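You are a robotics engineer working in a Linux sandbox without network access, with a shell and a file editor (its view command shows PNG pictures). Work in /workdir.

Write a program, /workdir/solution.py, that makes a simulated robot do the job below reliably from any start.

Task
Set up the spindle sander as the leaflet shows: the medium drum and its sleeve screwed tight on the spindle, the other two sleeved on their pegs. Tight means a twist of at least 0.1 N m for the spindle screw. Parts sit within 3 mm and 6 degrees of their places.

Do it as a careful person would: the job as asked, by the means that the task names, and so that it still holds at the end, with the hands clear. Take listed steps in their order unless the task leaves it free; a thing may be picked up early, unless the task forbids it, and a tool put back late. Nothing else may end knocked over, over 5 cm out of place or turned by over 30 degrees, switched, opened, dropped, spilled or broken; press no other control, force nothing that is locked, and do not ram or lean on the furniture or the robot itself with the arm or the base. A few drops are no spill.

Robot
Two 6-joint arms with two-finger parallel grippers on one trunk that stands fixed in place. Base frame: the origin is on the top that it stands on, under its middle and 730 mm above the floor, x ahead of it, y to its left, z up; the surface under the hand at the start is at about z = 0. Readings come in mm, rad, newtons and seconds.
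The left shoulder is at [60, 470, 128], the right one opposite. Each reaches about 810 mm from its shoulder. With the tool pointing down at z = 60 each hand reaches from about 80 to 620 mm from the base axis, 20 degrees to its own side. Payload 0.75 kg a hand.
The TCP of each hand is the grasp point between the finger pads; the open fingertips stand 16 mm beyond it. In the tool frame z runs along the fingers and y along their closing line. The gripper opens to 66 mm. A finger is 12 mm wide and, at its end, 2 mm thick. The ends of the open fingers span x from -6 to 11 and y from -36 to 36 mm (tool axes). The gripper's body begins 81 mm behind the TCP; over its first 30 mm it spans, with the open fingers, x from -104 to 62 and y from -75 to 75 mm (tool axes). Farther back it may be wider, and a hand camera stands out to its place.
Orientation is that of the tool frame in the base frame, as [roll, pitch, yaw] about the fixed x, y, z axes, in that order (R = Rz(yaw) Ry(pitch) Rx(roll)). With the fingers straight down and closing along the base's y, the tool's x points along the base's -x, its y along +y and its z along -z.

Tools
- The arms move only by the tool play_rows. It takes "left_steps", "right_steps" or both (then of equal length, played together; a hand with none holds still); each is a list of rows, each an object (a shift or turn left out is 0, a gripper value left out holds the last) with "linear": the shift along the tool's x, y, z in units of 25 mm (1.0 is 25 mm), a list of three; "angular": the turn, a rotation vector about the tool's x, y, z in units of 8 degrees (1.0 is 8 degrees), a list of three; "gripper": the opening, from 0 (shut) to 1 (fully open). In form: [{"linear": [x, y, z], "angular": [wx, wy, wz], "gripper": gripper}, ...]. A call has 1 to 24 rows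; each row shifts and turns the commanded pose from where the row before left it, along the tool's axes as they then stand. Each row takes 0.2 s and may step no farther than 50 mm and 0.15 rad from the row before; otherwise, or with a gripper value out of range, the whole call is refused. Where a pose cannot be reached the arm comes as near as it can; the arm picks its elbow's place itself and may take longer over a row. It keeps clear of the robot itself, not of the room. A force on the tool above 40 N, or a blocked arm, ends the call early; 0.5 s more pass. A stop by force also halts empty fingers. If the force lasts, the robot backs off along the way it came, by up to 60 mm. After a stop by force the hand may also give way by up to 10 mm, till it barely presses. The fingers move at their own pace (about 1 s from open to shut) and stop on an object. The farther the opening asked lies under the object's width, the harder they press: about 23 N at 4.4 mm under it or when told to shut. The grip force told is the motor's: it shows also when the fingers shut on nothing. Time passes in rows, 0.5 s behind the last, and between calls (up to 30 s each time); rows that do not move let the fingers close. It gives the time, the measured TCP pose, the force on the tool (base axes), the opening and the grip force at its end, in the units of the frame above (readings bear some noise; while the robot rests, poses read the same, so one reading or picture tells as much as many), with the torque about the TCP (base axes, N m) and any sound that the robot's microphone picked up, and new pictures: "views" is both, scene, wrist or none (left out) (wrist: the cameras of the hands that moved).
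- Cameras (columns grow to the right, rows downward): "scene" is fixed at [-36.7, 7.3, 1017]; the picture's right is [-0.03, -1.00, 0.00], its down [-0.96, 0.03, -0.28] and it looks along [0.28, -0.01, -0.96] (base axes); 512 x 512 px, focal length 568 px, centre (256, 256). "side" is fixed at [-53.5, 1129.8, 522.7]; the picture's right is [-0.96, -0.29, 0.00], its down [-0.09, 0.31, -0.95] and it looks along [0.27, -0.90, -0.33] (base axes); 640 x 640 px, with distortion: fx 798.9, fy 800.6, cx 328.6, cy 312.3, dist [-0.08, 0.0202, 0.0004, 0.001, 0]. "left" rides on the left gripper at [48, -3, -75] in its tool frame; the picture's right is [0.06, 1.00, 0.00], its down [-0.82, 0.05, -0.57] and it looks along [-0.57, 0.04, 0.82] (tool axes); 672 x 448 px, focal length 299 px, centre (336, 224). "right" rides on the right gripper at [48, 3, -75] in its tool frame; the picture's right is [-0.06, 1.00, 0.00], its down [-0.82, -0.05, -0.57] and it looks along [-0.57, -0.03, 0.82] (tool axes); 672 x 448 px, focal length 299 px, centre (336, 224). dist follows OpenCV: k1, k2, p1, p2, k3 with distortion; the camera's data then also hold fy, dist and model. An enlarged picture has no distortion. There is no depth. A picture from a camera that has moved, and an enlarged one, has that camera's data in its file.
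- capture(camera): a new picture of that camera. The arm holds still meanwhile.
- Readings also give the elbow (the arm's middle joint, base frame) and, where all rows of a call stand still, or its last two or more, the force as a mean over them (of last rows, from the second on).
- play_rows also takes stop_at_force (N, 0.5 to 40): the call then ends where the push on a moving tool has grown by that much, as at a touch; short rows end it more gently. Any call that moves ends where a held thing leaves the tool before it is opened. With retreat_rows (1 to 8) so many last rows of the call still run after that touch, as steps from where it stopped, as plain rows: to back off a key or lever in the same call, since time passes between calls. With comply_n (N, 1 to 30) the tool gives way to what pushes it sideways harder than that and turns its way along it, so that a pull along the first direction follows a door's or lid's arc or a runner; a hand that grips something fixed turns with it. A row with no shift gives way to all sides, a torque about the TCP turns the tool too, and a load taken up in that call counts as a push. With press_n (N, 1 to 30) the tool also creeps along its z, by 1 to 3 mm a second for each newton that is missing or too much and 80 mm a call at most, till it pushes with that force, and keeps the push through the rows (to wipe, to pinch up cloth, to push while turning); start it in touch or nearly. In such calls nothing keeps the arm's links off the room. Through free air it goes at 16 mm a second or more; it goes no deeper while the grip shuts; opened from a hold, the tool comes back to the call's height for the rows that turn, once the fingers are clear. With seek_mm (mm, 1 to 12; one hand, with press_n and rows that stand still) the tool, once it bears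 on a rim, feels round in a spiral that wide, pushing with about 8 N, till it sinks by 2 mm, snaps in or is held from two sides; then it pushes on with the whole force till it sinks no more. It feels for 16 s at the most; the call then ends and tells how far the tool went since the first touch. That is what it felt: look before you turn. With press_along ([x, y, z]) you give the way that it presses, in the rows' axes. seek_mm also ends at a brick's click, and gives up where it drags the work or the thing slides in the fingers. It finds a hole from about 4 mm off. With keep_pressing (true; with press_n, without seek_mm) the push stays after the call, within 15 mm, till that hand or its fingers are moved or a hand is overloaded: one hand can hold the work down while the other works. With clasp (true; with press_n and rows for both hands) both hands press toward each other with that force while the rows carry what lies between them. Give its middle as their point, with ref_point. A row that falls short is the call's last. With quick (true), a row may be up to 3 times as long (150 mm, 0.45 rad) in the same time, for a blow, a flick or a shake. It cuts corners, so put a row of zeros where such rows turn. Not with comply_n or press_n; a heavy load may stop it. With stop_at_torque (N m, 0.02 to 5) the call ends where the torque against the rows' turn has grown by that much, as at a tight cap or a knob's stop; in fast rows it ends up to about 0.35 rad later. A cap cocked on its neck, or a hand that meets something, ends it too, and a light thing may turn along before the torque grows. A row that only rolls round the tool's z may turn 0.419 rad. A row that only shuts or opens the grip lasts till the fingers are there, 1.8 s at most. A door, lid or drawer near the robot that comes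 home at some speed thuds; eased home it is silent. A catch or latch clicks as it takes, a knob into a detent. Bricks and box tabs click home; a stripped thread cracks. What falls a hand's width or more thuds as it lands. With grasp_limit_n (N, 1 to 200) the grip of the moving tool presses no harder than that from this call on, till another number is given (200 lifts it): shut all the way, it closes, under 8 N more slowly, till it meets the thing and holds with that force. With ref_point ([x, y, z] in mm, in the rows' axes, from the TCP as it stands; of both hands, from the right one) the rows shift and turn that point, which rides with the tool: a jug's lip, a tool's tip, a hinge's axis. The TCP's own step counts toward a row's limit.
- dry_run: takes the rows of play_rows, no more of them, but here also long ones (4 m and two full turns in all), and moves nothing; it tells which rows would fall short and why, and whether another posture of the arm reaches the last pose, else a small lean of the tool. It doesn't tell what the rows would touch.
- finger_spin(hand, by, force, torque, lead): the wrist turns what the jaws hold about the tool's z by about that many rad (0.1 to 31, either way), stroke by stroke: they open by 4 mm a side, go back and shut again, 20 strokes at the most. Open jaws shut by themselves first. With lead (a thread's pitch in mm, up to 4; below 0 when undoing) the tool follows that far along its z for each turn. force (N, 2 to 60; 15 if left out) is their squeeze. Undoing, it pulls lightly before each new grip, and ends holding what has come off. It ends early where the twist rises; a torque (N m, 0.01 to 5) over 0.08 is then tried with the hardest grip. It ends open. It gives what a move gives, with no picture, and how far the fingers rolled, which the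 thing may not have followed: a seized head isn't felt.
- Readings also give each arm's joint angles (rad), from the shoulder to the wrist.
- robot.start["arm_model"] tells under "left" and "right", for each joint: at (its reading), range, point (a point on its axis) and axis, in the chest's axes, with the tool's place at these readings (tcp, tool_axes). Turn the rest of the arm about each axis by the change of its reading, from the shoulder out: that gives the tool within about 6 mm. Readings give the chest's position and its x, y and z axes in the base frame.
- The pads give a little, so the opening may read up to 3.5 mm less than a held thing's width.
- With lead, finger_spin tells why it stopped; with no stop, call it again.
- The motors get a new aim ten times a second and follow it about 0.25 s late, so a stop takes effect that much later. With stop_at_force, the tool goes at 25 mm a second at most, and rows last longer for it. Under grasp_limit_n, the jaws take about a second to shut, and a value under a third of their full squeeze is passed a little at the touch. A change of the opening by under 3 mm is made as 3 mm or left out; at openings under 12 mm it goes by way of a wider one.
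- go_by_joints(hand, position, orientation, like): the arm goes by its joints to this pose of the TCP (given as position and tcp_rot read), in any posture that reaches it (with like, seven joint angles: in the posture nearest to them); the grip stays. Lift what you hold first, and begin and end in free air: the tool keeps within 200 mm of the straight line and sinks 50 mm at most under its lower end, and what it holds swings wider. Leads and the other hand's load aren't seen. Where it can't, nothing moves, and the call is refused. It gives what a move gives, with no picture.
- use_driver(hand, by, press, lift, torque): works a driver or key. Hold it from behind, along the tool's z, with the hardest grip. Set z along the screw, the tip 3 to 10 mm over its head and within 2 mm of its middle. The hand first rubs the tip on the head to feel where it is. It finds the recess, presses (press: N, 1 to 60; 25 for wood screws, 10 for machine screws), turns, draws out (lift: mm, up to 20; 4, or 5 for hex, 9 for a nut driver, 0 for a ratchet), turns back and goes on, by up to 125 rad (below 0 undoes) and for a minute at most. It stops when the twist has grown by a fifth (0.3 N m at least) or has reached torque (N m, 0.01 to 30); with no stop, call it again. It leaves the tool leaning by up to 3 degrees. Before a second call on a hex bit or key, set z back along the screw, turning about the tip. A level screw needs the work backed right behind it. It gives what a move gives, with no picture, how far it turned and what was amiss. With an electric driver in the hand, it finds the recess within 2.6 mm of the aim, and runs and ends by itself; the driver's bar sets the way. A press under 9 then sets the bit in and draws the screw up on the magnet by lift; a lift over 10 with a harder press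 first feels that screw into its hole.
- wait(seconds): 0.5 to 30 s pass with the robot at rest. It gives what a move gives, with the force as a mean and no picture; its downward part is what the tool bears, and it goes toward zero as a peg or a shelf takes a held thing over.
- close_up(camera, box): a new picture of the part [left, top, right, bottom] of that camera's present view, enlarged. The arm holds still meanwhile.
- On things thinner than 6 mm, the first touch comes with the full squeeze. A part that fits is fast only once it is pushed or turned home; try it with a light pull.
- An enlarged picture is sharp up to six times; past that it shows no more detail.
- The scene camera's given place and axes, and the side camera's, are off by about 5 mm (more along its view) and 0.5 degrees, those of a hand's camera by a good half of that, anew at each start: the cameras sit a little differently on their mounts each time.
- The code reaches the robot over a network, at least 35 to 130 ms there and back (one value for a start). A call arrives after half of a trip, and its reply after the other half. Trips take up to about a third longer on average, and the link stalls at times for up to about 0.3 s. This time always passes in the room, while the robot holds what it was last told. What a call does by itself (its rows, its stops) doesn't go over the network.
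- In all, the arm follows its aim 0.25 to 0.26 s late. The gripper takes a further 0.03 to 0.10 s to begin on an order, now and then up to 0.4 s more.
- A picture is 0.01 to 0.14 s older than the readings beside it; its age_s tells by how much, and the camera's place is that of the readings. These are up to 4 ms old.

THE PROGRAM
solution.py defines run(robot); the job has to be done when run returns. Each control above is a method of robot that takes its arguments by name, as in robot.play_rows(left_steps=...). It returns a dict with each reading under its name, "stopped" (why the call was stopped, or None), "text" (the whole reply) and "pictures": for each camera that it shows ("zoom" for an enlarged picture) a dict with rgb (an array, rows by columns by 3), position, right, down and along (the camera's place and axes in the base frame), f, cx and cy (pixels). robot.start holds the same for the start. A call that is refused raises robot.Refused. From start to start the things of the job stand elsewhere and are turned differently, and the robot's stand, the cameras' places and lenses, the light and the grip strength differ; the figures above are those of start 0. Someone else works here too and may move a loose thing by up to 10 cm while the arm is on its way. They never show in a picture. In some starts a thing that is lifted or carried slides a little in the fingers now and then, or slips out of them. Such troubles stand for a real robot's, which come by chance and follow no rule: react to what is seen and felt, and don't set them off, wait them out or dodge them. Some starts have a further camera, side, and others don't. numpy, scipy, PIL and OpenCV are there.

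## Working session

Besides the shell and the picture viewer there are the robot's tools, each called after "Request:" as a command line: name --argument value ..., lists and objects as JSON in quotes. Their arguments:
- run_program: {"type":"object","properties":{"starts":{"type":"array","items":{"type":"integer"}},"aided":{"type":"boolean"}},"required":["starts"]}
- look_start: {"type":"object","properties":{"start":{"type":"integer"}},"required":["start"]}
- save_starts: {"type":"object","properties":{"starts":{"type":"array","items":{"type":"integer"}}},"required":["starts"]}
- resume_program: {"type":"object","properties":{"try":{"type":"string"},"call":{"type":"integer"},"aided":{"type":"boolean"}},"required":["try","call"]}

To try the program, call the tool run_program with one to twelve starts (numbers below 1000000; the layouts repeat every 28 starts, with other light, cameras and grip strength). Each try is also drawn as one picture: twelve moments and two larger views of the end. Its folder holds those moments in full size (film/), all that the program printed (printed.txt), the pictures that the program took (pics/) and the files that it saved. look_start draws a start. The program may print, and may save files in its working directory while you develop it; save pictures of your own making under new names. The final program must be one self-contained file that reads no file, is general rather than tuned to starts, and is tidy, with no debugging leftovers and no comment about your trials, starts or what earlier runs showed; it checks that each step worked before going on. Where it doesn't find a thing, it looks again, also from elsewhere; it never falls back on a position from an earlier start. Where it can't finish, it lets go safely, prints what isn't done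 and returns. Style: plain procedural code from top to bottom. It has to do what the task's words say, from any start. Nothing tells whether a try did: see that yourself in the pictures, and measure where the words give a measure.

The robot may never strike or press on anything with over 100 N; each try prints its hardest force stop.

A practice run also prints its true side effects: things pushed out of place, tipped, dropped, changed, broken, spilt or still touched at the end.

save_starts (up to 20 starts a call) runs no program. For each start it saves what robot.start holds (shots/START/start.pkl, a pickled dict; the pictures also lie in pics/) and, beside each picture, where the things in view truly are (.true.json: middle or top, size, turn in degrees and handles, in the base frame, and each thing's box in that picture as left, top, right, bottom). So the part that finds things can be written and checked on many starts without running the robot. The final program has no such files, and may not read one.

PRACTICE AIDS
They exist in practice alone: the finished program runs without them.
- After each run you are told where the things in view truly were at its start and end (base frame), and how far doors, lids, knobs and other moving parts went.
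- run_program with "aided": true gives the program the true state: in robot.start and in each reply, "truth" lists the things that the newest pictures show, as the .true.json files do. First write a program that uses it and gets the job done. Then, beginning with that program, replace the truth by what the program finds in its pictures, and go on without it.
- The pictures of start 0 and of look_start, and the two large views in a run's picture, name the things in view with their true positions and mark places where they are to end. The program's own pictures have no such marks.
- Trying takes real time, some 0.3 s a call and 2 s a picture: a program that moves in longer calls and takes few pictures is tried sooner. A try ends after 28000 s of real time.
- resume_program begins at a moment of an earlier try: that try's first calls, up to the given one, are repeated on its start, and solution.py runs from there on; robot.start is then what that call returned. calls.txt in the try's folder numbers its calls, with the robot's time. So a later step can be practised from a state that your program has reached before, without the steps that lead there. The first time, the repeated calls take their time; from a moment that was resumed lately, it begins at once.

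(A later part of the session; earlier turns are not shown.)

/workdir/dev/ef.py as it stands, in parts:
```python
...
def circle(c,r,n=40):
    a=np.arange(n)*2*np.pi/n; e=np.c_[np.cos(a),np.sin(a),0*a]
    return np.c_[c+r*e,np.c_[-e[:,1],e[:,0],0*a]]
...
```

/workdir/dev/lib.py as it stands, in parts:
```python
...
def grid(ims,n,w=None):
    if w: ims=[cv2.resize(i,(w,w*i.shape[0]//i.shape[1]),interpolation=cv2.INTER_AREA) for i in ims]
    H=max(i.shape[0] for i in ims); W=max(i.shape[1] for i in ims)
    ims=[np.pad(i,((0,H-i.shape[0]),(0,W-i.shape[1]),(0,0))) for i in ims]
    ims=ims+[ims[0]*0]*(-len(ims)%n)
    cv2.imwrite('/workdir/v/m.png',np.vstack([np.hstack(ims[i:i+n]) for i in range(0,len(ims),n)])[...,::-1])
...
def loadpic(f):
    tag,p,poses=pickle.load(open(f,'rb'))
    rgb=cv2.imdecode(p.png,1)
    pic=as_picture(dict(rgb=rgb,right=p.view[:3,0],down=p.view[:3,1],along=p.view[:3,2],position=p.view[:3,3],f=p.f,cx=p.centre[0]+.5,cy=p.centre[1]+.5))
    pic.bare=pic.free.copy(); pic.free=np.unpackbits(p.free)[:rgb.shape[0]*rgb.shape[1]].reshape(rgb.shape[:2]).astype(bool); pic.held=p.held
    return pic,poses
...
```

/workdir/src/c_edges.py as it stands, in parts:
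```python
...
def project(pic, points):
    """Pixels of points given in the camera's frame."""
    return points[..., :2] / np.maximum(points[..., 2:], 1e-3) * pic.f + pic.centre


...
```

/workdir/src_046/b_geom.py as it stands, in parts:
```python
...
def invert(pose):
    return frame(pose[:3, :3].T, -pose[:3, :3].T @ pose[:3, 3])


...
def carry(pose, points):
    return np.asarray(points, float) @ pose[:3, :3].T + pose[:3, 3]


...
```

View /workdir/v/m.png

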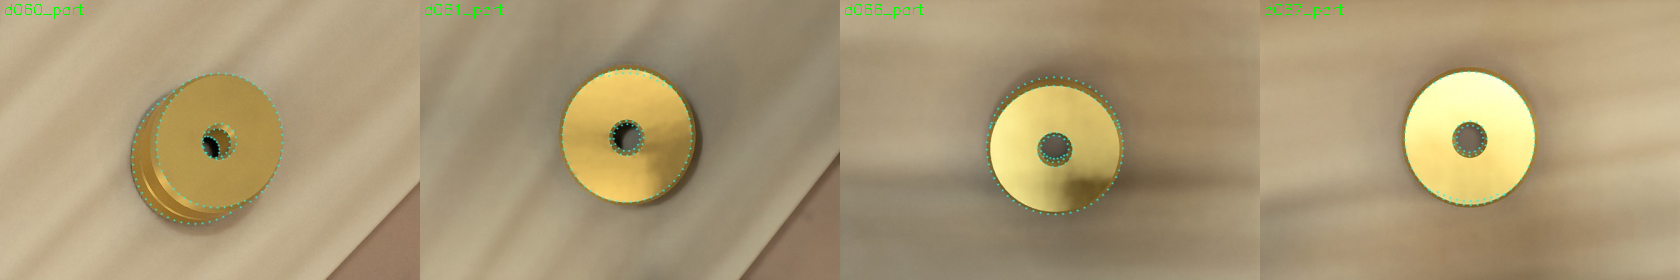

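```bash
cd /workdir && cat src/f_look.py
```

```text
# ---------------------------------------------------------------- looking through a hand's camera

def snap(arm, around=None, radius=0):
    """A picture from the hand's camera with the fingers masked, enlarged to a ball if one is given."""
    view = tool_now(arm) @ arm.mount
    size = np.array(arm.camera.free.shape[::-1])
    half = middle = size / 2
    if radius:
        around = carry(invert(view), around)
        half = half * np.clip(radius * arm.camera.f / around[2] / half[1], 1 / 5.5, 1)
        middle = np.clip(project(arm.camera, around), half, size - half)
    corners = np.r_[middle - half, middle + half].round().astype(int).tolist()
    pic = as_picture(arm.robot.close_up(camera=arm.hand, box=corners)['pictures']['zoom'])
    pic.view, pic.bare = view, pic.free.copy()
    mask_fingers(pic, arm.mount, arm.width)
    return pic


def find_sander(cell, pic, expected, reach):
    """The sander's pose as a picture shows it, searched within reach pixels of the expected one, or None.

    If the outline fits poorly there, it is searched more widely and turned as well.
    """
    def outline(eye):
        return sander_edges(eye, cell.fitted, pic.held[0] if pic.held else '')

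    guess, share = invert(pic.view) @ expected, 0
    if reach < 40:
        start = slide_outline(pic, [guess], outline, reach) if reach else guess
        pose, share, count = fit_outline(pic, start, outline, [5, 5, 5, 0.005, 0.005, 0.005])
    if share < 0.8:
        turns = [(0, 0, a * DEG) for a in (-7, -3.5, 0, 3.5, 7)]
        for scale in (1, 0.93, 1.07):
            start = slide_outline(pic, variants(guess, np.zeros(3), [scale], turns), outline, max(reach, 44))
            start = fit_outline(pic, start, outline, [20, 20, 20, 0.08, 0.08, 0.08], (12, 10, 8, 6))[0]
            other = fit_outline(pic, start, outline, [5, 5, 5, 0.02, 0.02, 0.02])
            if share == 0 or other[1] > share + 0.06:
                log('  wide', round(share, 2), round(other[1], 2))  #DBG
                pose, share, count = other
    log('  sander', show('sander', pic, [(pose, outline, True)] + ([(pic.held[1], lambda e: part_edges(pic.held[0], e), False)] if pic.held else [])), round(share, 2), count, (pic.view @ pose)[:3, 3] - expected[:3, 3], turn_vector((pic.view @ pose)[:3, :3] @ expected[:3, :3].T) / DEG)  #DBG
    return pic.view @ pose if share > 0.58 and count > 30 else None


def fit_mount(arm, pic):
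    """How far the camera sits off its nominal mount, in six numbers, from the fingers' outline, or None."""
    bare = Record(**{**vars(pic), 'free': pic.bare, 'maps': None})
    edges, tip = finger_edges(arm.width), frame(origin=FINGER_TIP)
    edges[:, :3] -= FINGER_TIP
    guesses = variants(invert(nominal_mount(arm.hand)) @ tip, np.zeros(3), np.linspace(0.88, 1.12, 9))
    pose, share, _ = max((fit_outline(bare, slide_outline(bare, [guess], lambda eye: edges, 30), lambda eye: edges,
                                      [4, 4, 4, 0.008, 0.008, 0.008]) for guess in guesses), key=lambda found: found[1])
    if share < .85: log('  mount', show('mount', bare, [(pose, lambda eye: edges, True)]), round(share, 2), (tip @ invert(pose))[:3, 3])  #DBG
    step = invert(nominal_mount(arm.hand)) @ tip @ invert(pose)
    return np.r_[step[:3, 3], turn_vector(step[:3, :3])] if share > 0.75 else None


def camera_over(arm, place, heading, slant, height):
    """The tool's pose at which its camera looks at a place from that height, slanting toward the heading."""
    axes = pointing_down(heading, slant - 35 * DEG)
    eye = place + height * np.array([-np.cos(heading) * np.tan(slant), -np.sin(heading) * np.tan(slant), 1])
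    return frame(axes, eye - axes @ arm.mount[:3, 3])


def calibration_poses(cell, arm, count):
    """Tool poses that show the sander from well apart."""
    solids, shape, choices = solids_of(cell, arm), hand_shape(FULL_OPENING), []
    middle = carry(cell.sander, [30, 0, 0])
    for heading in heading_from(arm.hand, middle) + np.arange(-120, 121, 20) * DEG:
        for slant in np.array([12, 25, 38, 50, 58]) * DEG:
            q = joints_of(arm.hand, camera_over(arm, middle, heading, slant, 235))
            if joint_room(q) > 0.05 and clearance(solids, arm.hand, q, shape) > 40:
                choices.append((slant, q))
    steep = max(40 * DEG, min(slant for slant, _ in choices) + 10 * DEG)
    choices = [q for slant, q in choices if slant < steep]
    chosen = [min(choices, key=lambda q: abs(q[5]) + abs(q[3]))]
    while len(chosen) < count:
        chosen.append(max(choices, key=lambda q: min(np.linalg.norm((q - c) * [2, 2, 2, 2, 2, 1]) for c in chosen)))
    return [tool_of(arm.hand, q) for q in chosen[:1] + sorted(chosen[1:], key=lambda q: q[5])]


def solve_calibration(cell, views, mounts, start):
    """The joint offsets, camera mounts and sander pose that best explain the views taken so far."""
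    doubt = np.r_[OFFSET_DOUBT, MOUNT_DOUBT, OFFSET_DOUBT, MOUNT_DOUBT, SANDER_DOUBT]

    def apply(x):
        for arm, part in zip(cell.arms, (x * doubt)[:18].reshape(2, 9)):
            arm.offsets = part[:6]
            arm.mount = frame(turn(part[6:]), FINGER_TIP - turn(part[6:]) @ FINGER_TIP) @ mounts[arm.hand]
        cell.sander = start @ nudge((x * doubt)[18:])

    def residuals(x):
        apply(x)
        errors = [invert(cell.sander) @ tool_of(arm.hand, q + arm.offsets) @ arm.mount @ seen for arm, q, seen in views]
        gap = sander_gap(cell.board, shifted(cell.sander, (start - cell.sander)[:3, 3] * [1, 1, 0]))
        misses = [np.r_[error[:3, 3] / 0.8, turn_vector(error[:3, :3]) / 0.005] for error in errors]
        return np.concatenate([x, [gap / 1.5], *misses])

    found = least_squares(residuals, np.zeros(24), loss='soft_l1', f_scale=2, ftol=1e-4)
    apply(found.x)
    if len(views) in (5, 10): log('  calib', (found.x * doubt)[:18] / DEG, cell.sander[:3, 3], cell.sander[:2, 2] / DEG, 'worst', np.abs(found.fun[25:]).reshape(-1, 6).max(1))  #DBG


def calibrate(cell):
    """Looks at the sander with each hand. Returns whether both saw it often enough."""
    views, mounts, start = [], {arm.hand: arm.mount for arm in cell.arms}, cell.sander
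    for arm in cell.arms[::-1]:
        steps, seen = [], 0
        for goal in calibration_poses(cell, arm, 5):
            travel(cell, arm, goal, FULL_OPENING)
            pic = snap(arm)
            steps += [step for step in [fit_mount(arm, pic)] if step is not None]
            sander = find_sander(cell, pic, cell.sander, 90 if seen < 2 else 44)
            if steps:
                mounts[arm.hand] = nominal_mount(arm.hand) @ nudge(np.median(steps, axis=0))
            if sander is not None:
                seen += 1
                views.append((arm, arm.q, invert(pic.view) @ sander))
                solve_calibration(cell, views, mounts, start)
        park(cell, arm)
        if seen < 2:
            return False
    shift = (cell.sander - start)[:3, 3] * [1, 1, 0]
    cell.scene_shift, cell.board = cell.scene_shift + shift, shifted(cell.board, shift)
    cell.stand = cell.driver = stand_on(cell.board)
    cell.leaflet = None if cell.leaflet is None else shifted(cell.leaflet, shift)
    cell.parts = {name: shifted(pose, shift) for name, pose in cell.parts.items()}
    return True


def fit_part(pic, name, guess, doubt, reach, width=None, lowest=-1):
    """A part's pose in the camera's frame and the share of its outline that fits, searched within reach mm.

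    With a width, the part is the one in the fingers, which squeeze a soft part out of round. Only the outline
    above the level lowest counts.
    """
    part, loose = PARTS[name], width is None
    pivot = UP * (part.h / 2 if loose else part.grip)
    oval = np.array([1, 1 if loose or part.h < 30 else min(1, (width + PAD_GIVE) / 2 / part.r), 1])

    def outline(eye):
        edges = part_edges(name, eye / oval + pivot)
        return edges[edges[:, 2] > lowest] * np.tile(oval, 2) - np.r_[pivot, 0, 0, 0]

    DBG.outline = lambda e: outline(e - pivot) + np.r_[pivot, 0, 0, 0]  #DBG
    pose = guess @ frame(origin=pivot)
    depth = max(pose[2, 3], 40)
    turns = [np.zeros(3)] + [np.eye(3)[axis] * share * doubt[3 + axis] for axis in (0, 1)
                             for share in (-1, -0.5, 0.5, 1) if doubt[3 + axis] > 0.05]
    scales = 1 + np.linspace(-1, 1, 3) * min(reach, doubt[2], 6) / depth
    pose = slide_outline(pic, variants(pose, np.zeros(3), scales, turns), outline,
                         int(np.clip(reach * pic.f / depth, 4, 70)), loose)
    first = np.clip(1.5 * pic.f / depth, 4, 10)
    pose, share, _ = fit_outline(pic, pose, outline, doubt, (first, 0.7 * first, 0.5 * first, 2, 2), loose)
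    for step in (0.03, 0.015):
        for start in variants(pose, np.zeros(3), 1 + np.array([-step, step]) * min(1, doubt[2] / 4)):
            other, other_share, _ = fit_outline(pic, slide_outline(pic, [start], outline, 6, loose), outline, doubt,
                                                (3, 2, 2), loose)
            if other_share > share + 0.02:
                pose, share = other, other_share
    return pose @ frame(origin=-pivot), share


def match_part(pic, name, expected, reach):
    """A loose part's pose near the expected one and the share of its outline that fits there."""
    part, middle, slant, back = PARTS[name], middle_of(name, expected), abs(expected[2, 2]), invert(pic.view)
    tilts = [0.01, 0.01] if slant > UPRIGHT else [0.12, 0.1 if slant > 0.3 else 0.02]
    tries = [fit_part(pic, name, back @ expected, [*[reach / 2 + 2] * 3, *tilts, 0.001], reach)]
    if name == 'screw' and slant < 0.3:
        guesses = variants(expected, part.h / 2 * UP, turns=[(a * DEG, 0, 0) for a in range(-15, 16, 5)])
        start = slide_body(from_above(pic, middle, reach + 22, 0.5), name, guesses, 2 * reach)[0]
        tries.append(fit_part(pic, name, back @ start, [3, 3, 3, 0.05, 0.02, 0.001], 2))
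    if slant > 0.3 and tries[0][1] < 0.72:
        size = 0.12 if part.h > 30 else 0.4
        leans = [(0, 0, 0)] + [about_z(heading) @ [size, 0, 0] for heading in HEADINGS[::3]]
        pose, share = max((fit_part(pic, name, start, [3, 3, 3, 0.4 * size, 0.4 * size, 0.001], 5)
                           for start in variants(tries[0][0], part.h * UP, turns=leans)), key=lambda fit: fit[1])
        tries += [(pose, share)] * int(share > tries[0][1] + 0.12)
    DBG.tries = [t[1] for t in tries]  #DBG
    fits = [(pic.view @ pose, share) for pose, share in tries]
    return max(fits, key=lambda fit: fit[1] - 0.015 * abs(middle_of(name, fit[0])[2] - middle[2]))


def find_part(arm, name, expected, reach, least=0.55):
    """A loose part's pose from a close look at where it is expected, or None."""
    pic = snap(arm, middle_of(name, expected), np.hypot(PARTS[name].r, PARTS[name].h / 2) + reach + 6)
    pose, share = match_part(pic, name, expected, reach)
    log('  part', name, show('part', pic, [(invert(pic.view) @ pose, lambda e: part_edges(name, e), True)]), round(share, 2), middle_of(name, pose), middle_of(name, pose) - middle_of(name, expected), pose[:3, 2], np.round(DBG.tries, 2))  #DBG
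    return pose if share > least else None


def shows_colour(pic, name, top):
    """Whether a fair share of a part's top face, given by its pose in the camera's frame, has the part's colour."""
    part = PARTS[name]
    usual, spread = np.float32(COLOURS[part.colour])
    pixels = project(pic, carry(top, circle_edges([0, 0, 0], (part.r + part.bore) / 2, 40)[:, :3]))
    tint = np.log(sample(pic.image, pixels[None])[0] + 3) @ TINT + COLOURS['steel'][0]
    off_colour = np.linalg.norm(((tint - usual) / (spread + 0.1))[:, 1:], axis=1)
    return part.colour in ('steel', 'black') or np.mean(off_colour < 2) > 0.2


def top_outline(name):
    """A part's upper outline about the middle of its top, less what its post hides."""
    part = PARTS[name]
    post = {'washer': SPINDLE_RADIUS, 'throat ring': PARTS['medium sleeve'].r}.get(name)

    def outline(eye):
        edges = part_edges(name, eye + part.h * UP)
        edges = edges[edges[:, 2] > (SHANK_LENGTH if name == 'screw' else part.h) - 4]
        if post:
            edges = edges[~behind_cylinder(edges[:, :3], eye + part.h * UP, post + 1, 0, SPINDLE_TOP - HOLE_FLOOR)]
        return edges - np.r_[part.h * UP, 0, 0, 0]

    return outline


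def match_on_post(pic, name, seat):
    """The pose on its post at which a part best fits a picture, or None. Its seat is favoured."""
    part, outline, back = PARTS[name], top_outline(name), invert(pic.view)
    tries, height = [], 0
    while height < part.entry - part.seat[2] + 8:
        top = back @ seat @ frame(origin=(part.h + height) * UP)
        depth = max(top[2, 3], 60)
        top = slide_outline(pic, [top], outline, int((2 + 0.05 * height) * pic.f / depth) + 2)
        top, share, _ = fit_outline(pic, top, outline, [1, 1, 2, 0.02, 0.02, 0.001], (4, 3, 2))
        raised = abs((invert(back @ seat) @ top)[2, 3] - part.h) > SEATED
        tries.append((share - 0.1 * raised, share, top))
        height += depth / 40
    _, share, top = max(tries, key=lambda fit: fit[0])
    log('  post', name, show('post', pic, [(top, outline, True)]), round(share, 2), (invert(back @ seat) @ top)[:3, 3] - part.h * UP, np.round([t[1] for t in tries][:5], 2), shows_colour(pic, name, top))  #DBG
    clear = share > (0.45 if name == 'washer' else 0.55) and shows_colour(pic, name, top)
    return pic.view @ top @ frame(origin=-part.h * UP) if clear else None


def find_on_post(cell, arm, name):
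    """A part's pose on its spindle or peg as the hand's camera shows it from above, and its height over its seat."""
    sander = find_sander(cell, snap(arm), cell.sander, 24)
    if sander is None:
        return None, np.inf
    seat = seat_pose(sander, name)
    pose = match_on_post(snap(arm, carry(seat, (PARTS[name].h + 5) * UP), PARTS[name].r + 18), name, seat)
    return pose, np.inf if pose is None else (invert(seat) @ pose)[2, 3]


def measure_grasp(arm):
    """Measures from a close look how the held part sits in the fingers. Returns whether it was seen there."""
    name, part = arm.held, PARTS[arm.held]
    guess, cocked = invert(arm.mount) @ arm.grasp, 0.18 if name == 'screw' else 0.01
    pic = snap(arm, carry(tool_now(arm) @ arm.grasp, 0.6 * part.h * UP), np.hypot(part.r, part.h / 2) + 8)
    pose, share = fit_part(pic, name, guess, [1.5, 0.4, 1.5, cocked, 0.015, 0.001], 3, arm.width)
    if share < 0.8:
        swivels = range(-60, 61, 20) if name == 'screw' and share < 0.7 else [0]
        starts = variants(guess, part.grip * UP, turns=[(0, angle * DEG, 0) for angle in swivels])
        starts += [guess @ frame(origin=slide * UP) for slide in (-7, -4, -2, 2, 4) if part.h > 30]
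        other = max((fit_part(pic, name, start, [5, 0.4, 5, cocked + 0.02, 0.2, 0.001], 14, arm.width)
                     for start in starts), key=lambda found: found[1])
        if other[1] > share + 0.1:
            pose, share = other
    log('  held', name, show('held', pic, [(pose, DBG.outline, False)]), round(share, 2), (invert(guess) @ pose)[:3, 3], turn_vector((invert(guess) @ pose)[:3, :3]) / DEG, 'y', carry(arm.mount @ pose, [0, 0, PARTS[name].grip])[1].round(2))  #DBG
    if share > 0.45:
        arm.grasp = arm.mount @ pose
    return share > 0.45


def grasp_unchanged(arm, pic):
    """Whether a picture shows the held part where it was measured."""
    known = invert(arm.mount) @ arm.grasp
    pose, share = fit_part(pic, arm.held, known, [1, 0.4, 1, 0.01, 0.03, 0.001], 3, arm.width)
    ends = [[0, 0, 0], [0, 0, PARTS[arm.held].h]]
    moved = np.abs(project(pic, carry(pose, ends)) - project(pic, carry(known, ends))).max()
    if not (share > 0.45 and moved < 1.8): log('  changed', round(share, 2), round(moved, 1))  #DBG
    return share > 0.45 and moved < 1.8


def top_unmoved(arm, pic):
    """Whether a picture shows the held sleeve's top where it was measured. Its drum hides its lower end."""
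    known = invert(arm.mount) @ arm.grasp
    pose, share = fit_part(pic, arm.held, known, [1.5, 0.4, 1.5, 0.005, 0.005, 0.001], 3, arm.width, 20)
    log('  top', round(share, 2), (invert(known) @ pose)[:3, 3])  #DBG
    return share > 0.5 and np.linalg.norm((pose - known)[:3, 3]) < 1.8
```

```bash
cd /workdir && grep -n "survey" runs/048_start171/printed.txt | cut -c1-420;  grep -n "=====" runs/048_start175/printed.txt | cut -c1-60 | tr '\n' ';'; echo; grep -n -i "=====\|stop" runs/048_start177/printed.txt | cut -c1-140; cat dev/lib.py; cat dev/dbg.py; ls runs/048_start171/bench*
```

```text
import glob,pickle,sys,json; sys.path.insert(0,"/workdir")
for f in sorted(glob.glob('/workdir/src/*.py'))+['/workdir/dev/dbg.py']: exec(compile(open(f).read(),f,'exec'))
def grid(ims,n,w=None):
    if w: ims=[cv2.resize(i,(w,w*i.shape[0]//i.shape[1]),interpolation=cv2.INTER_AREA) for i in ims]
    H=max(i.shape[0] for i in ims); W=max(i.shape[1] for i in ims)
    ims=[np.pad(i,((0,H-i.shape[0]),(0,W-i.shape[1]),(0,0))) for i in ims]
    ims=ims+[ims[0]*0]*(-len(ims)%n)
    cv2.imwrite('/workdir/v/m.png',np.vstack([np.hstack(ims[i:i+n]) for i in range(0,len(ims),n)])[...,::-1])
TN={'washer':'bottom washer','medium drum':'medium rubber drum','medium sleeve':'medium sanding sleeve','throat ring':'throat ring','clamp disc':'clamp disc','screw':'spindle screw','large drum':'large rubber drum','small drum':'small rubber drum','large sleeve':'large sanding sleeve','small sleeve':'small sanding sleeve'}
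def loadpic(f):
    tag,p,poses=pickle.load(open(f,'rb'))
    rgb=cv2.imdecode(p.png,1)
    pic=as_picture(dict(rgb=rgb,right=p.view[:3,0],down=p.view[:3,1],along=p.view[:3,2],position=p.view[:3,3],f=p.f,cx=p.centre[0]+.5,cy=p.centre[1]+.5))
    pic.bare=pic.free.copy(); pic.free=np.unpackbits(p.free)[:rgb.shape[0]*rgb.shape[1]].reshape(rgb.shape[:2]).astype(bool); pic.held=p.held
    return pic,poses
def sub(f,a,b,c=1):
    s=open(f).read(); assert a in s,(f,a); open(f,'w').write(s.replace(a,b,c))


def overlay(pic, items, scale=1):
    im = cv2.resize(np.clip(255 * (pic.rgb / 255.) ** 0.75, 0, 255).astype(np.uint8), None, fx=scale, fy=scale, interpolation=cv2.INTER_CUBIC)
    for k, (pose, outline, held) in enumerate(items):
        e = visible_edges(pic, pose, outline, held)
        for u in project(pic, carry(pose, e[:, :3])):
            cv2.circle(im, (int(((u[0] + .5) * scale - .5) * 16), int(((u[1] + .5) * scale - .5) * 16)), 14, [(0, 255, 255), (255, 0, 255), (0, 255, 0)][k % 3], -1, cv2.LINE_AA, 4)
    return im


DBG = Record(n=0, verbose=False, keep=True, more={})
import builtins


def log(*a):
    with open('log.txt', 'a') as f: builtins.print(*a, file=f)

np.set_printoptions(precision=2, suppress=True, linewidth=170)


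def savepic(pic, f):
    import pickle
    pickle.dump(('bench', Record(f=pic.f, centre=pic.centre, view=pic.view, held=None, png=cv2.imencode('.png', pic.rgb)[1], free=np.packbits(pic.free)), []), open(f, 'wb'))


def show(tag, pic, items):
    DBG.n += 1
    cv2.imwrite('d%03d_%s.jpg' % (DBG.n, tag.replace(' ', '_')), overlay(pic, items)[..., ::-1], [cv2.IMWRITE_JPEG_QUALITY, 90])
    if items and DBG.keep:
        import pickle
        pickle.dump((tag, Record(f=pic.f, centre=pic.centre, view=pic.view, held=pic.held, png=cv2.imencode('.png', pic.rgb)[1], free=np.packbits(pic.free)), [i[0] for i in items]), open('d%03d.pkl' % DBG.n, 'wb'))
    return DBG.n
runs/048_start171/bench11.pkl
runs/048_start171/bench330.pkl
```

```bash
cd /workdir && grep -n "survey" runs/048_start171/log.txt | cut -c1-520;  grep -n "=====" runs/048_start175/log.txt | cut -c1-60 | tr '\n' ';'; echo; grep -n -i "=====\|stop" runs/048_start177/log.txt | cut -c1-160; cat > dev/t171.py <<'E'
exec(open('/workdir/dev/lib.py').read())
pic,_=loadpic('/workdir/runs/048_start171/bench330.pkl')
im=pic.rgb.copy()
u=project(pic,carry(invert(pic.view),[231,-207,17.]))
cv2.circle(im,tuple(u.astype(int).tolist()),70,(255,0,255),4)
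grid([im],1,1100)
E
python3 dev/t171.py
```

```text
7:survey 11.6 throat ring [380. 248.  26. 100.] small sleeve [ 326. -159.   47.  100.] large drum [ 432. -135.   47.  100.] medium drum [473. 332.  47. 100.] medium sleeve [453.  -9.  47. 100.] small drum [ 355. -360.   48.   98.] screw [462. -78.  17.  15.] washer [382. 162.  22. 100.]
188:survey 330.1 large drum [ 438. -134.   47.  100.] small sleeve [ 333. -158.   47.  100.] small drum [ 361. -359.   48.   98.] screw [468. -77.  17.  15.] clamp disc [283. -11.  96.  23.]
43:===== washer 0 91.6;79:===== medium drum 0 154.2;90:===== medium drum 1 186.0;130:===== medium sleeve 0 255.5;164:===== throat ring 0 307.6;200:===== clamp disc 0 365.4;259:===== screw 0 467.1;282:===== screw 1 523.4;315:===== driver 0 0.7 [   0.      0.      1.    423.99 -283;372:===== large drum 0 687.4;407:===== small drum 0 742.5;446:===== large sleeve 0 808.6;460:===== large sleeve 1 847.2;477:===== large sleeve 2 903.3;497:===== large sleeve 3 973.6;567:===== small sleeve 0 1164.8;
43:===== washer 0 81.6
78:===== medium drum 0 141.2
117:===== medium sleeve 0 202.1
161:===== throat ring 0 266.9
196:===== clamp disc 0 319.5
237:===== screw 0 390.4
249:===== screw 1 423.6
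289:===== screw 2 478.6
307:STOP 528.1 left stopped in row 2 (left hand): the force on the tool passed its limit at 54 N (the readings are from after the stop); the commanded pose is n
310:===== screw 3 530.5
315:STOP 540.2 left stopped in row 9 (left hand): the force on the tool passed its limit at 44 N (the readings are from after the stop); the commanded pose is n
318:===== screw 4 542.6
336:===== screw 5 582.5
369:===== driver 0 0.7 [   0.      0.      1.    440.12 -306.98   18.  ] 631.0
396:stops so far: 2, the hardest at 54 N 704.2
417:===== large drum 0 748.6
450:===== small drum 0 800.6
461:===== small drum 1 835.0
478:===== small drum 2 888.4
512:===== large sleeve 0 939.0
544:===== small sleeve 0 980.5
```

View /workdir/v/m.png

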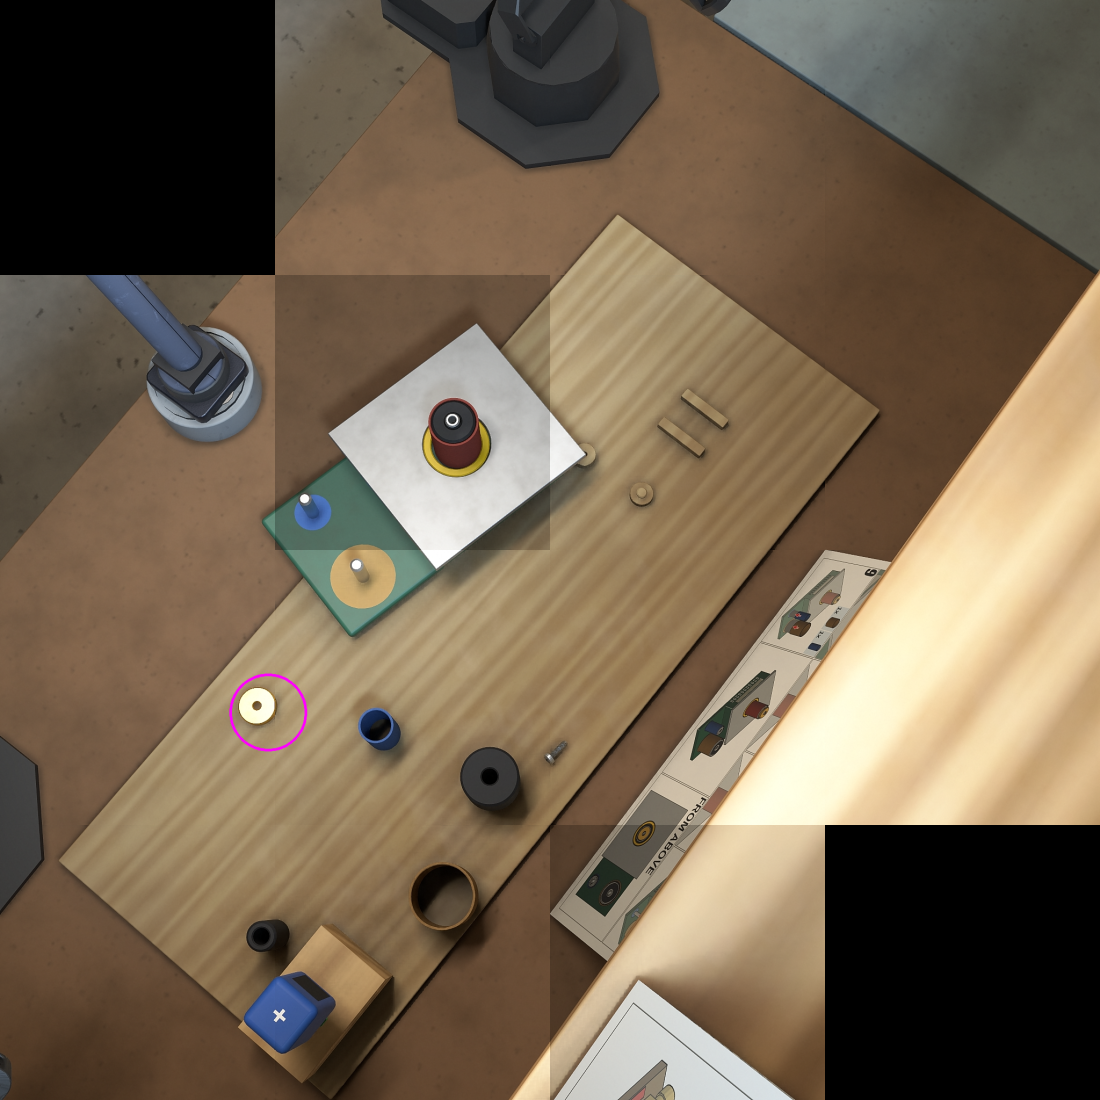

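```bash
cd /workdir && cat dev/s15.py; echo ----; cat dev/s2.py; echo ---; ls runs/048_start171 | grep -v "^d[0-9]"; ls -la dev/cells.pkl; for r in runs/04*; do f=$r/log.txt; [ -f $f ] && n=$(grep -m1 "^survey" $f | grep -o "\[" | wc -l) && [ $n -lt 10 ] && echo $r $n $(grep -m1 "^survey" $f | python3 -c "
import sys
l=sys.stdin.read()
print([n for n in ['washer','medium drum','medium sleeve','throat ring','clamp disc','screw','large drum','small drum','large sleeve','small sleeve'] if n not in l])"); done
```

```text
exec(open('/workdir/dev/lib.py').read())
import re,os,time
def log(*a): pass
ims=[]
for d in sorted(glob.glob(sys.argv[1])):
    last='ready'; pend=[None,None]
    for l in open(d+'/log.txt'):
        m=re.match(r'dump (.*) call',l)
        if m: last=m[1].replace(' ','_'); pend=[None,None]
        m=re.match(r'DROP (.*?) \d',l)
        if m: pend=[m[1],m[1]]
        m=re.match(r'survey ([\d.]+)',l); m2=re.match(r'  search (\d+)',l)
        k=0 if m else 1 if m2 else None
        if k is None or not pend[k]: continue
        name=pend[k]; pend[k]=None; cell=pickle.load(open('%s/%s.pkl'%(d,last),'rb'))[1]
        if m: pic,_=loadpic('%s/bench%d.pkl'%(d,float(m[1]))); pic.view=shifted(pic.view,cell.scene_shift)
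        else: pic,_=loadpic('%s/d%03d.pkl'%(d,int(m2[1])))
        ch=spot_on_sander(cell,pic,name); o=np.argsort([-c[0] for c in ch]); c=ch[o[0]]
        nxt=next((ch[i][0] for i in o if np.linalg.norm(middle_of(name,ch[i][2])-middle_of(name,c[2]))>30),0)
        near=from_above(pic,middle_of(name,c[2]),60,0.7); im=overlay(near,[(invert(near.view)@c[2],lambda e:part_edges(name,e),True)])
        cv2.putText(im,'%s %s %.2f/%.2f'%(d.split('start')[1],'SH'[k]+name[:2],c[0],nxt),(2,12),0,.42,(0,160,0)); cv2.putText(im,'%.2f %.2f %.2f'%DBG.info[o[0]]+' z%d'%middle_of(name,invert(cell.sander)@c[2])[2],(2,166),0,.42,(0,160,0)); ims.append(im)
grid(ims,8)
----
exec(open('/workdir/dev/lib.py').read())
from tab import truth
import time
out=[]
def log(*a): out.append(' '.join(map(str,a)))
ims=[]
for f in sorted(sum([glob.glob(a) for a in sys.argv[1:]],[])):
    t0=time.time(); out.clear()
    pic,_=loadpic(f); i=int(f.split('start')[1].split('/')[0]); T=truth(i%28)
    cell=Record(fitted=[],parts={},arms=[]); cell.misses={n:[] for n in PARTS}; cell.sander=spot_sander(cell,pic)
    s=T['spindle sander']; R=about_z(s['yaw']*DEG); e=carry(cell.sander,[47.5,0,0])-s['centre']
    cell.board,cell.leaflet=spot_board(cell,pic); b=T.get('spindle sander board'); cell.stand=cell.driver=stand_on(cell.board)
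    t1=time.time(); found=spot_parts(cell,pic,list(PARTS))
    print(i,i%28,out[0][:60],e.round(),'tilt',(cell.sander[:2,2]/DEG).round(1),s['tilt'],*out[1:],(cell.board[:3,3]-b['centre']).round() if b else '',round(t1-t0),round(time.time()-t1))
    o=[]
    for n in PARTS:
        ch=sorted([(c[0],np.linalg.norm((middle_of(n,c[2])-T[TN[n]]['centre'])),np.arccos(abs(c[2][2,2]))/DEG) for c in DBG.choices if c[1]==n])[::-1]
        good=[c for c in ch if c[1]<28 and abs(c[2]-min(T[TN[n]]['tilt'],180-T[TN[n]]['tilt']))<20]; bad=[c for c in ch if c not in good]
        ok=n in found and np.linalg.norm(middle_of(n,found[n])-T[TN[n]]['centre'])<28
        o.append('%s%.2f/%.2f(%d)'%('' if ok else '!!'+n,good[0][0] if good else 0,bad[0][0] if bad else 0,good[0][1] if good else 99))
    print('   ',*o)
    top=DBG.top; top.free[:]=True; B=invert(top.view)
    items=[(B@cell.board,board_edges,True),(B@cell.sander,sander_edges,True)]+([(B@cell.leaflet,leaflet_edges,True)] if cell.leaflet is not None else [])+[(B@p,lambda e,n=n:part_edges(n,e),True) for n,p in found.items()]
    ims.append(overlay(top,items))
grid(ims[:6],2)
---
bench11.pkl
bench330.pkl
calls.txt
film
film.png
log.txt
medium_drum.pkl
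medium_sleeve.pkl
pics
printed.txt
ready.pkl
solution.py
throat_ring.pkl
washer.pkl
-rw-r--r-- 1 agent agent 30459 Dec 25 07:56 dev/cells.pkl
runs/040_start116 9 ['screw']
runs/041_start134 9 ['large sleeve']
runs/044_start137 5 ['washer', 'medium drum', 'medium sleeve', 'throat ring', 'clamp disc']
runs/046_start143 8 ['clamp disc', 'large sleeve']
runs/048_start171 8 ['clamp disc', 'large sleeve']
runs/048_start175 9 ['large sleeve']
```

```bash
cd /workdir && sed -n 446,566p runs/048_start175/log.txt | cut -c1-170 | grep -v "   sink\|  sander" | head -100
```

```text
===== large sleeve 0 808.6
travel left 0.0 0.0 8.5 [32. 68.] 0.3
sander [0.87 0.87 0.55]
  scores large sleeve [ 14. 255. 148. 108.   0.] [  13.  251. -181.   40.    2.] [  11.  247. -177.   51.   98.]
survey 818.6 small sleeve [ 347. -286.   47.  100.]
travel right 0.0 0.0 3.2 [ 3. 93.] 0.0
  post large sleeve 145 0.38 [-0.03 -2.13 -1.23] [0.38 0.21 0.24 0.31 0.23] True
  search 146 [318. -35.  80.] [0.24 0.05 0.04]
plan large sleeve 7.5 right -45 835.5 
travel right 0.0 0.0 34.5 [89. 66.] 0.0
  part large sleeve 147 0.19 [286.39  52.25  98.78] [ 6.59 17.26 -9.33] [ 0.19 -0.98  0.  ] [0.19]
  over 148 [0.03 0.02 0.01]
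  shifts {}
===== large sleeve 1 847.2
travel right 0.11 0.0 0.9 [66.  3.] 0.0
sander [0.86 0.86 0.55]
  scores large sleeve [  12.  249. -181.   40.    2.] [  10.  247. -177.   52.   98.] [  9. 191. 176.  40.   1.]
survey 857.8 small sleeve [ 347. -286.   47.  100.]
travel right 0.0 0.0 3.2 [ 3. 93.] 0.0
  post large sleeve 150 0.29 [-0.2  -1.93 -1.55] [0.29 0.29 0.23 0.27 0.24] True
  search 151 [318. -35.  80.] [0.09 0.08 0.04]
travel right 0.0 0.0 2.0 [93.  3.] 0.0
travel left 0.0 0.0 18.2 [68. 43.] 0.0
  search 152 [409. 103.  10.] [0.41 0.05 0.05]
plan large sleeve 8.6 left -45 893.2 
travel left 0.11 0.0 12.3 [18. 67.] 0.0
  part large sleeve 153 0.17 [354.65  70.92 115.34] [ 6.58 -2.11  7.57] [0.38 0.92 0.  ] [0.17]
  over 154 [0.16 0.15 0.14]
  shifts {}
===== large sleeve 2 903.3
travel left 0.0 0.0 41.3 [69. 68.] 0.0
sander [0.85 0.85 0.55]
  scores large sleeve [  12.  249. -182.   41.    2.] [ 11. 241.  36. 108.  -0.] [  10.  247. -177.   52.   97.]
survey 912.8 small sleeve [ 347. -286.   47.  100.]
travel right 0.0 0.0 3.2 [ 3. 93.] 0.0
  post large sleeve 156 0.31 [-0.13 -2.02 -1.21] [0.31 0.15 0.22 0.23 0.24] True
  search 157 [318. -35.  80.] [0.07 0.05 0.04]
travel right 0.0 0.0 2.0 [93.  3.] 0.0
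travel left 0.0 0.0 18.2 [68. 43.] 0.0
  search 158 [409. 103.  10.] [0.09 0.05 0.04]
travel left 0.0 0.0 21.4 [43. 68.] 0.0
travel right 0.0 0.0 3.7 [ 3. 63.] 0.0
  search 159 [286. -48.  11.] [0.23 0.06 0.04]
plan large sleeve 7.8 right -45 963.2 
travel right 0.0 0.14 2.2 [22. 67.] 0.0
  part large sleeve 160 0.16 [255.64  42.27 109.05] [6.21 4.32 0.89] [ 0.62 -0.78 -0.  ] [0.16]
  over 161 [0.02 0.02 0.02]
  shifts {}
===== large sleeve 3 973.6
travel right 0.11 0.0 2.0 [73.  3.] 0.0
sander [0.85 0.85 0.55]
  scores large sleeve [  13.  251. -182.   40.    0.] [ 13. 313.  43. 108.  -0.] [  11.  248. -177.   52.   98.]
survey 985.3 small sleeve [ 347. -286.   47.  100.]
travel right 0.0 0.0 3.2 [ 3. 93.] 0.0
  post large sleeve 163 0.33 [ 0.06 -2.1  -1.18] [0.33 0.19 0.22 0.26 0.17] True
  search 164 [318. -35.  80.] [0.11 0.07 0.06]
travel right 0.0 0.0 2.0 [93.  3.] 0.0
travel left 0.0 0.0 18.2 [68. 43.] 0.0
  search 165 [409. 103.  10.] [0.18 0.07 0.04]
travel left 0.0 0.0 21.4 [43. 68.] 0.0
travel right 0.0 0.0 3.7 [ 3. 63.] 0.0
  search 166 [286. -48.  11.] [0.13 0.07 0.07]
travel right 0.0 0.0 2.0 [63.  3.] 0.0
travel left 0.0 0.0 35.9 [68. 61.] 0.0
  search 167 [283. 232.  10.] [0.06 0.06 0.06]
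travel left 0.0 0.0 15.6 [61. 52.] 0.0
  search 168 [159. 100.  11.] [0.08 0.05 0.05]
travel left 0.0 0.11 3.5 [52. 66.] 0.0
  search 169 [455. 386.  12.] [0.03 0.03 0.03]
travel left 0.0 0.0 21.9 [66. 47.] 0.0
  search 170 [205. 516.  12.] [0.06 0.04 0.04]
travel left 0.0 0.0 6.6 [47. 32.] 0.0
  search 171 [ 95. 277.  12.] [0.04 0.03 0.03]
travel left 0.0 0.0 4.5 [32. 53.] 0.0
  search 172 [475.  56.  12.] [0.12 0.06 0.05]
travel left 0.0 0.0 35.8 [53. 68.] 0.0
travel right 0.0 0.65 -2.9 [ 3. 62.] -0.3
  search 173 [  94. -163.   12.] [0.35 0.23 0.13]
plan large sleeve 2.5 right 0 1109.8 
travel right 0.0 0.0 36.1 [62. 61.] 0.0
  part large sleeve 174 0.9 [ 275.04 -180.58   45.99] [ 1.03  0.03 -0.72] [0.01 0.01 1.  ] [0.9]
  shifts {'large sleeve': 1}
  part large sleeve 175 0.92 [ 275.51 -180.01   46.59] [ 1.5   0.6  -0.12] [0.01 0.01 1.  ] [0.92]
  part large sleeve 176 0.78 [ 275.32 -180.17   46.34] [-0.19 -0.16 -0.25] [0.01 0.01 1.  ] [0.78]
  pick miss [-0.5   0.74  1.28]
  at grasp [-1.5   0.58 -0.32] [ 0.1 -0.2  1.3] 1125.5
  width -1.7 4.8
  held large sleeve 177 0.86 [ 1.45 -0.15  0.81] [-0.1  -0.83  0.  ] y -0.05
travel right 0.0 0.0 10.1 [60. 35.] 0.0
 hover [0.51 1.98 3.5 ] [ 0.03 -0.  ] [4.  6.6 1.7]
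 hover [0.6  0.23 3.91] [-0.08 -0.08] [4.3 6.1 1.3]
  top 0.72 [-0.56  0.15  0.13]
 entered [-0.3   0.53 -7.27] [0.73 0.04] [2.3 2.5 1.6]
 down -1.2 [-1.57  0.35 -1.18] [ 0.82 -0.02] [-0.8 -1.9 10.9]
  post large sleeve 184 0.74 [0.48 0.39 1.02] [0.74 0.71 0.54 0.42 0.42] True
dump large sleeve call 676
```

```bash
cd /workdir && sed -n 237,340p runs/048_start177/log.txt | cut -c1-190 | grep -v "   sink\|  sander" | head -100
```

```text
===== screw 0 390.4
plan screw 12.6 left -50 390.4 
travel right 0.0 0.0 0.4 [24. 26.] 0.0
travel left 0.0 0.0 14.3 [68. 39.] 0.0
  part screw 74 0.78 [510.08 348.66   2.28] [-0.37  1.75 -2.36] [0.64 0.75 0.16] [0.78 0.68]
  shifts {'screw': 3}
  part screw 75 0.8 [510.76 347.88   3.67] [ 0.31  0.97 -0.97] [0.64 0.75 0.16] [0.8  0.76]
  part screw 76 0.78 [510.42 347.62   3.23] [-0.34 -0.27 -0.44] [0.64 0.75 0.16] [0.78 0.78]
  pick miss [ 0.77 -1.5  -0.43]
  at grasp [-2.56 -0.1  -8.53] [ 4.3 -1.   6.9] 421.1
shun left
===== screw 1 423.6
plan screw 18.0 left -46 423.6 
travel left 0.0 0.0 11.1 [37. 41.] 0.0
  part screw 77 0.76 [509.87 346.24   2.56] [-0.21 -2.42  0.28] [0.64 0.75 0.16] [0.76 0.76]
  shifts {'screw': 2}
  part screw 78 0.81 [510.68 347.59   3.36] [ 0.6  -1.08  1.08] [0.64 0.75 0.17] [0.8  0.81]
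  part screw 79 0.83 [510.63 347.74   4.2 ] [-0.05  0.16  0.84] [0.64 0.75 0.16] [0.83 0.83]
  pick miss [-0.89 -0.34  2.68]
  at grasp [-4.05 -0.93 -0.18] [1.9 0.4 6.5] 444.3
  width -1.4 33.0
  held screw 80 0.67 [-14.3    2.38   2.1 ] [ 6.02 35.91 -1.45] y 0.11
  held screw 81 0.89 [-1.16 -0.3   0.86] [-0.87  2.17 -0.  ] y 0.05
put down screw [448.81  32.98  14.87] [0.99 0.   0.15] inf
travel left 0.44 0.22 2.0 [ 41. -37.] 0.0
ADRIFT [ 11.35  33.87 -17.69  54.73  16.51 110.51]
SETTLE REFUSED
REFUSE -0.34911572863229745
shun left
put down screw [448.81  32.98  14.87] [0.99 0.   0.15] inf
travel left 0.21 0.0 1.3 [ 45. -37.] 0.0
ADRIFT [  9.8   35.36 -20.09  43.33  16.39  89.6 ]
SETTLE REFUSED
REFUSE -0.34911572863229745
shun left
put down screw [448.81  32.98  14.87] [0.99 0.   0.15] inf
travel left 0.0 0.0 1.3 [ 51. -37.] 0.0
ADRIFT [  7.8   33.07 -22.67  40.    16.34  78.31]
SETTLE REFUSED
REFUSE -0.34911572863229745
shun left
put down screw [448.81  32.98  14.87] [0.99 0.   0.15] inf
travel left 0.0 0.0 1.5 [ 33. -37.] 0.0
ADRIFT [  7.34  33.13 -23.87  39.43  16.11  74.99]
SETTLE REFUSED
REFUSE -0.34911572863229745
shun left
===== screw 2 478.6
travel left 0.0 0.0 13.2 [36. 68.] 0.0
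sander [0.99 0.99 0.67]
  scores screw [  14.  481. -187.   17.   15.] [  7. 121. -39.   5.  15.] [   5.  120.  -50.    8. -100.]
survey 486.6 small sleeve [ 265. -214.   46.  100.] large drum [447. -81.  46. 100.] small drum [144. -48.  12.  -0.] large sleeve [ 468. -176.   46.  100.]
travel left 0.0 0.0 41.2 [68. 70.] 0.0
ADRIFT [-0.51  2.09 -5.69  0.91  3.55  0.76]
  post screw 83 0.27 [ 0.62 -0.33 -0.6 ] [0.27 0.29 0.19 0.15 0.14] True
  search 84 [301.  78.  81.] [0.05 0.03 0.03]
travel left 0.0 0.0 4.1 [70. 43.] 0.0
  search 85 [426.  77.  11.] [0.55 0.29 0.21]
plan screw 14.0 left -120 512.6 [  0.     0.99   0.15 461.14 301.12  14.87]
travel left 0.0 0.0 7.0 [43. 32.] 0.0
  part screw 86 0.67 [411.73 156.75  15.67] [ 0.82 -0.97 -0.97] [-0.39 -0.91  0.14] [0.66 0.67]
  over 87 [0.54 0.18 0.14]
  shifts {'screw': 2}
  part screw 88 0.67 [410.59 157.65  19.7 ] [0.89 1.69 3.06] [-0.41 -0.9   0.14] [0.67 0.64]
STOP 528.1 left stopped in row 2 (left hand): the force on the tool passed its limit at 54 N (the readings are from after the stop); the commanded pose is now the measured one
REFUSE 0.6561118755333547
shun left
===== screw 3 530.5
plan screw 15.1 left -120 530.5 [  0.     0.99   0.15 461.14 301.12  14.87]
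travel left 0.0 0.0 7.2 [70. 32.] 0.0
  part screw 89 0.71 [410.75 157.01  15.68] [ 0.11 -0.98 -0.96] [-0.4  -0.91  0.14] [0.71 0.71]
  shifts {'screw': 2}
STOP 540.2 left stopped in row 9 (left hand): the force on the tool passed its limit at 44 N (the readings are from after the stop); the commanded pose is now the measured one
REFUSE 0.6596138135781766
shun left
===== screw 4 542.6
plan screw 16.8 left -12 542.6 [ -0.49  -0.86   0.15 287.14 363.56  14.87]
travel left 0.0 0.0 13.1 [71. 38.] 0.0
  part screw 90 0.67 [410.29 156.18  14.32] [ 0.06 -0.55 -2.32] [-0.4  -0.9   0.15] [0.68 0.67]
  over 91 [0.52 0.17 0.13]
  shifts {'screw': 2}
  part screw 92 0.66 [410.62 157.08  15.17] [-0.13  0.07 -0.5 ] [-0.4  -0.9   0.14] [0.63 0.66]
  part screw 93 0.62 [410.26 156.29  15.02] [-0.36 -0.79 -0.15] [-0.41 -0.9   0.14] [0.59 0.62]
  pick miss [-0.44 -1.27  1.96]
  at grasp [-1.36  0.3  -1.61] [ 1.8 -2.2  7.1] 562.0
  width 12.3 33.1
put down screw [287.14 363.56  14.87] [-0.49 -0.86  0.15] 0.7325613038825025
travel left 0.0 0.0 7.9 [37. 44.] 0.0
===== screw 5 582.5
plan screw 3.6 left -50 582.5 
travel left 0.0 0.0 20.2 [52. 45.] 0.0
  part screw 94 0.88 [281.13 358.24  14.71] [ 1.13  2.19 -1.93] [-0.3  -0.94  0.16] [0.87 0.88]
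  shifts {'screw': 8}
```

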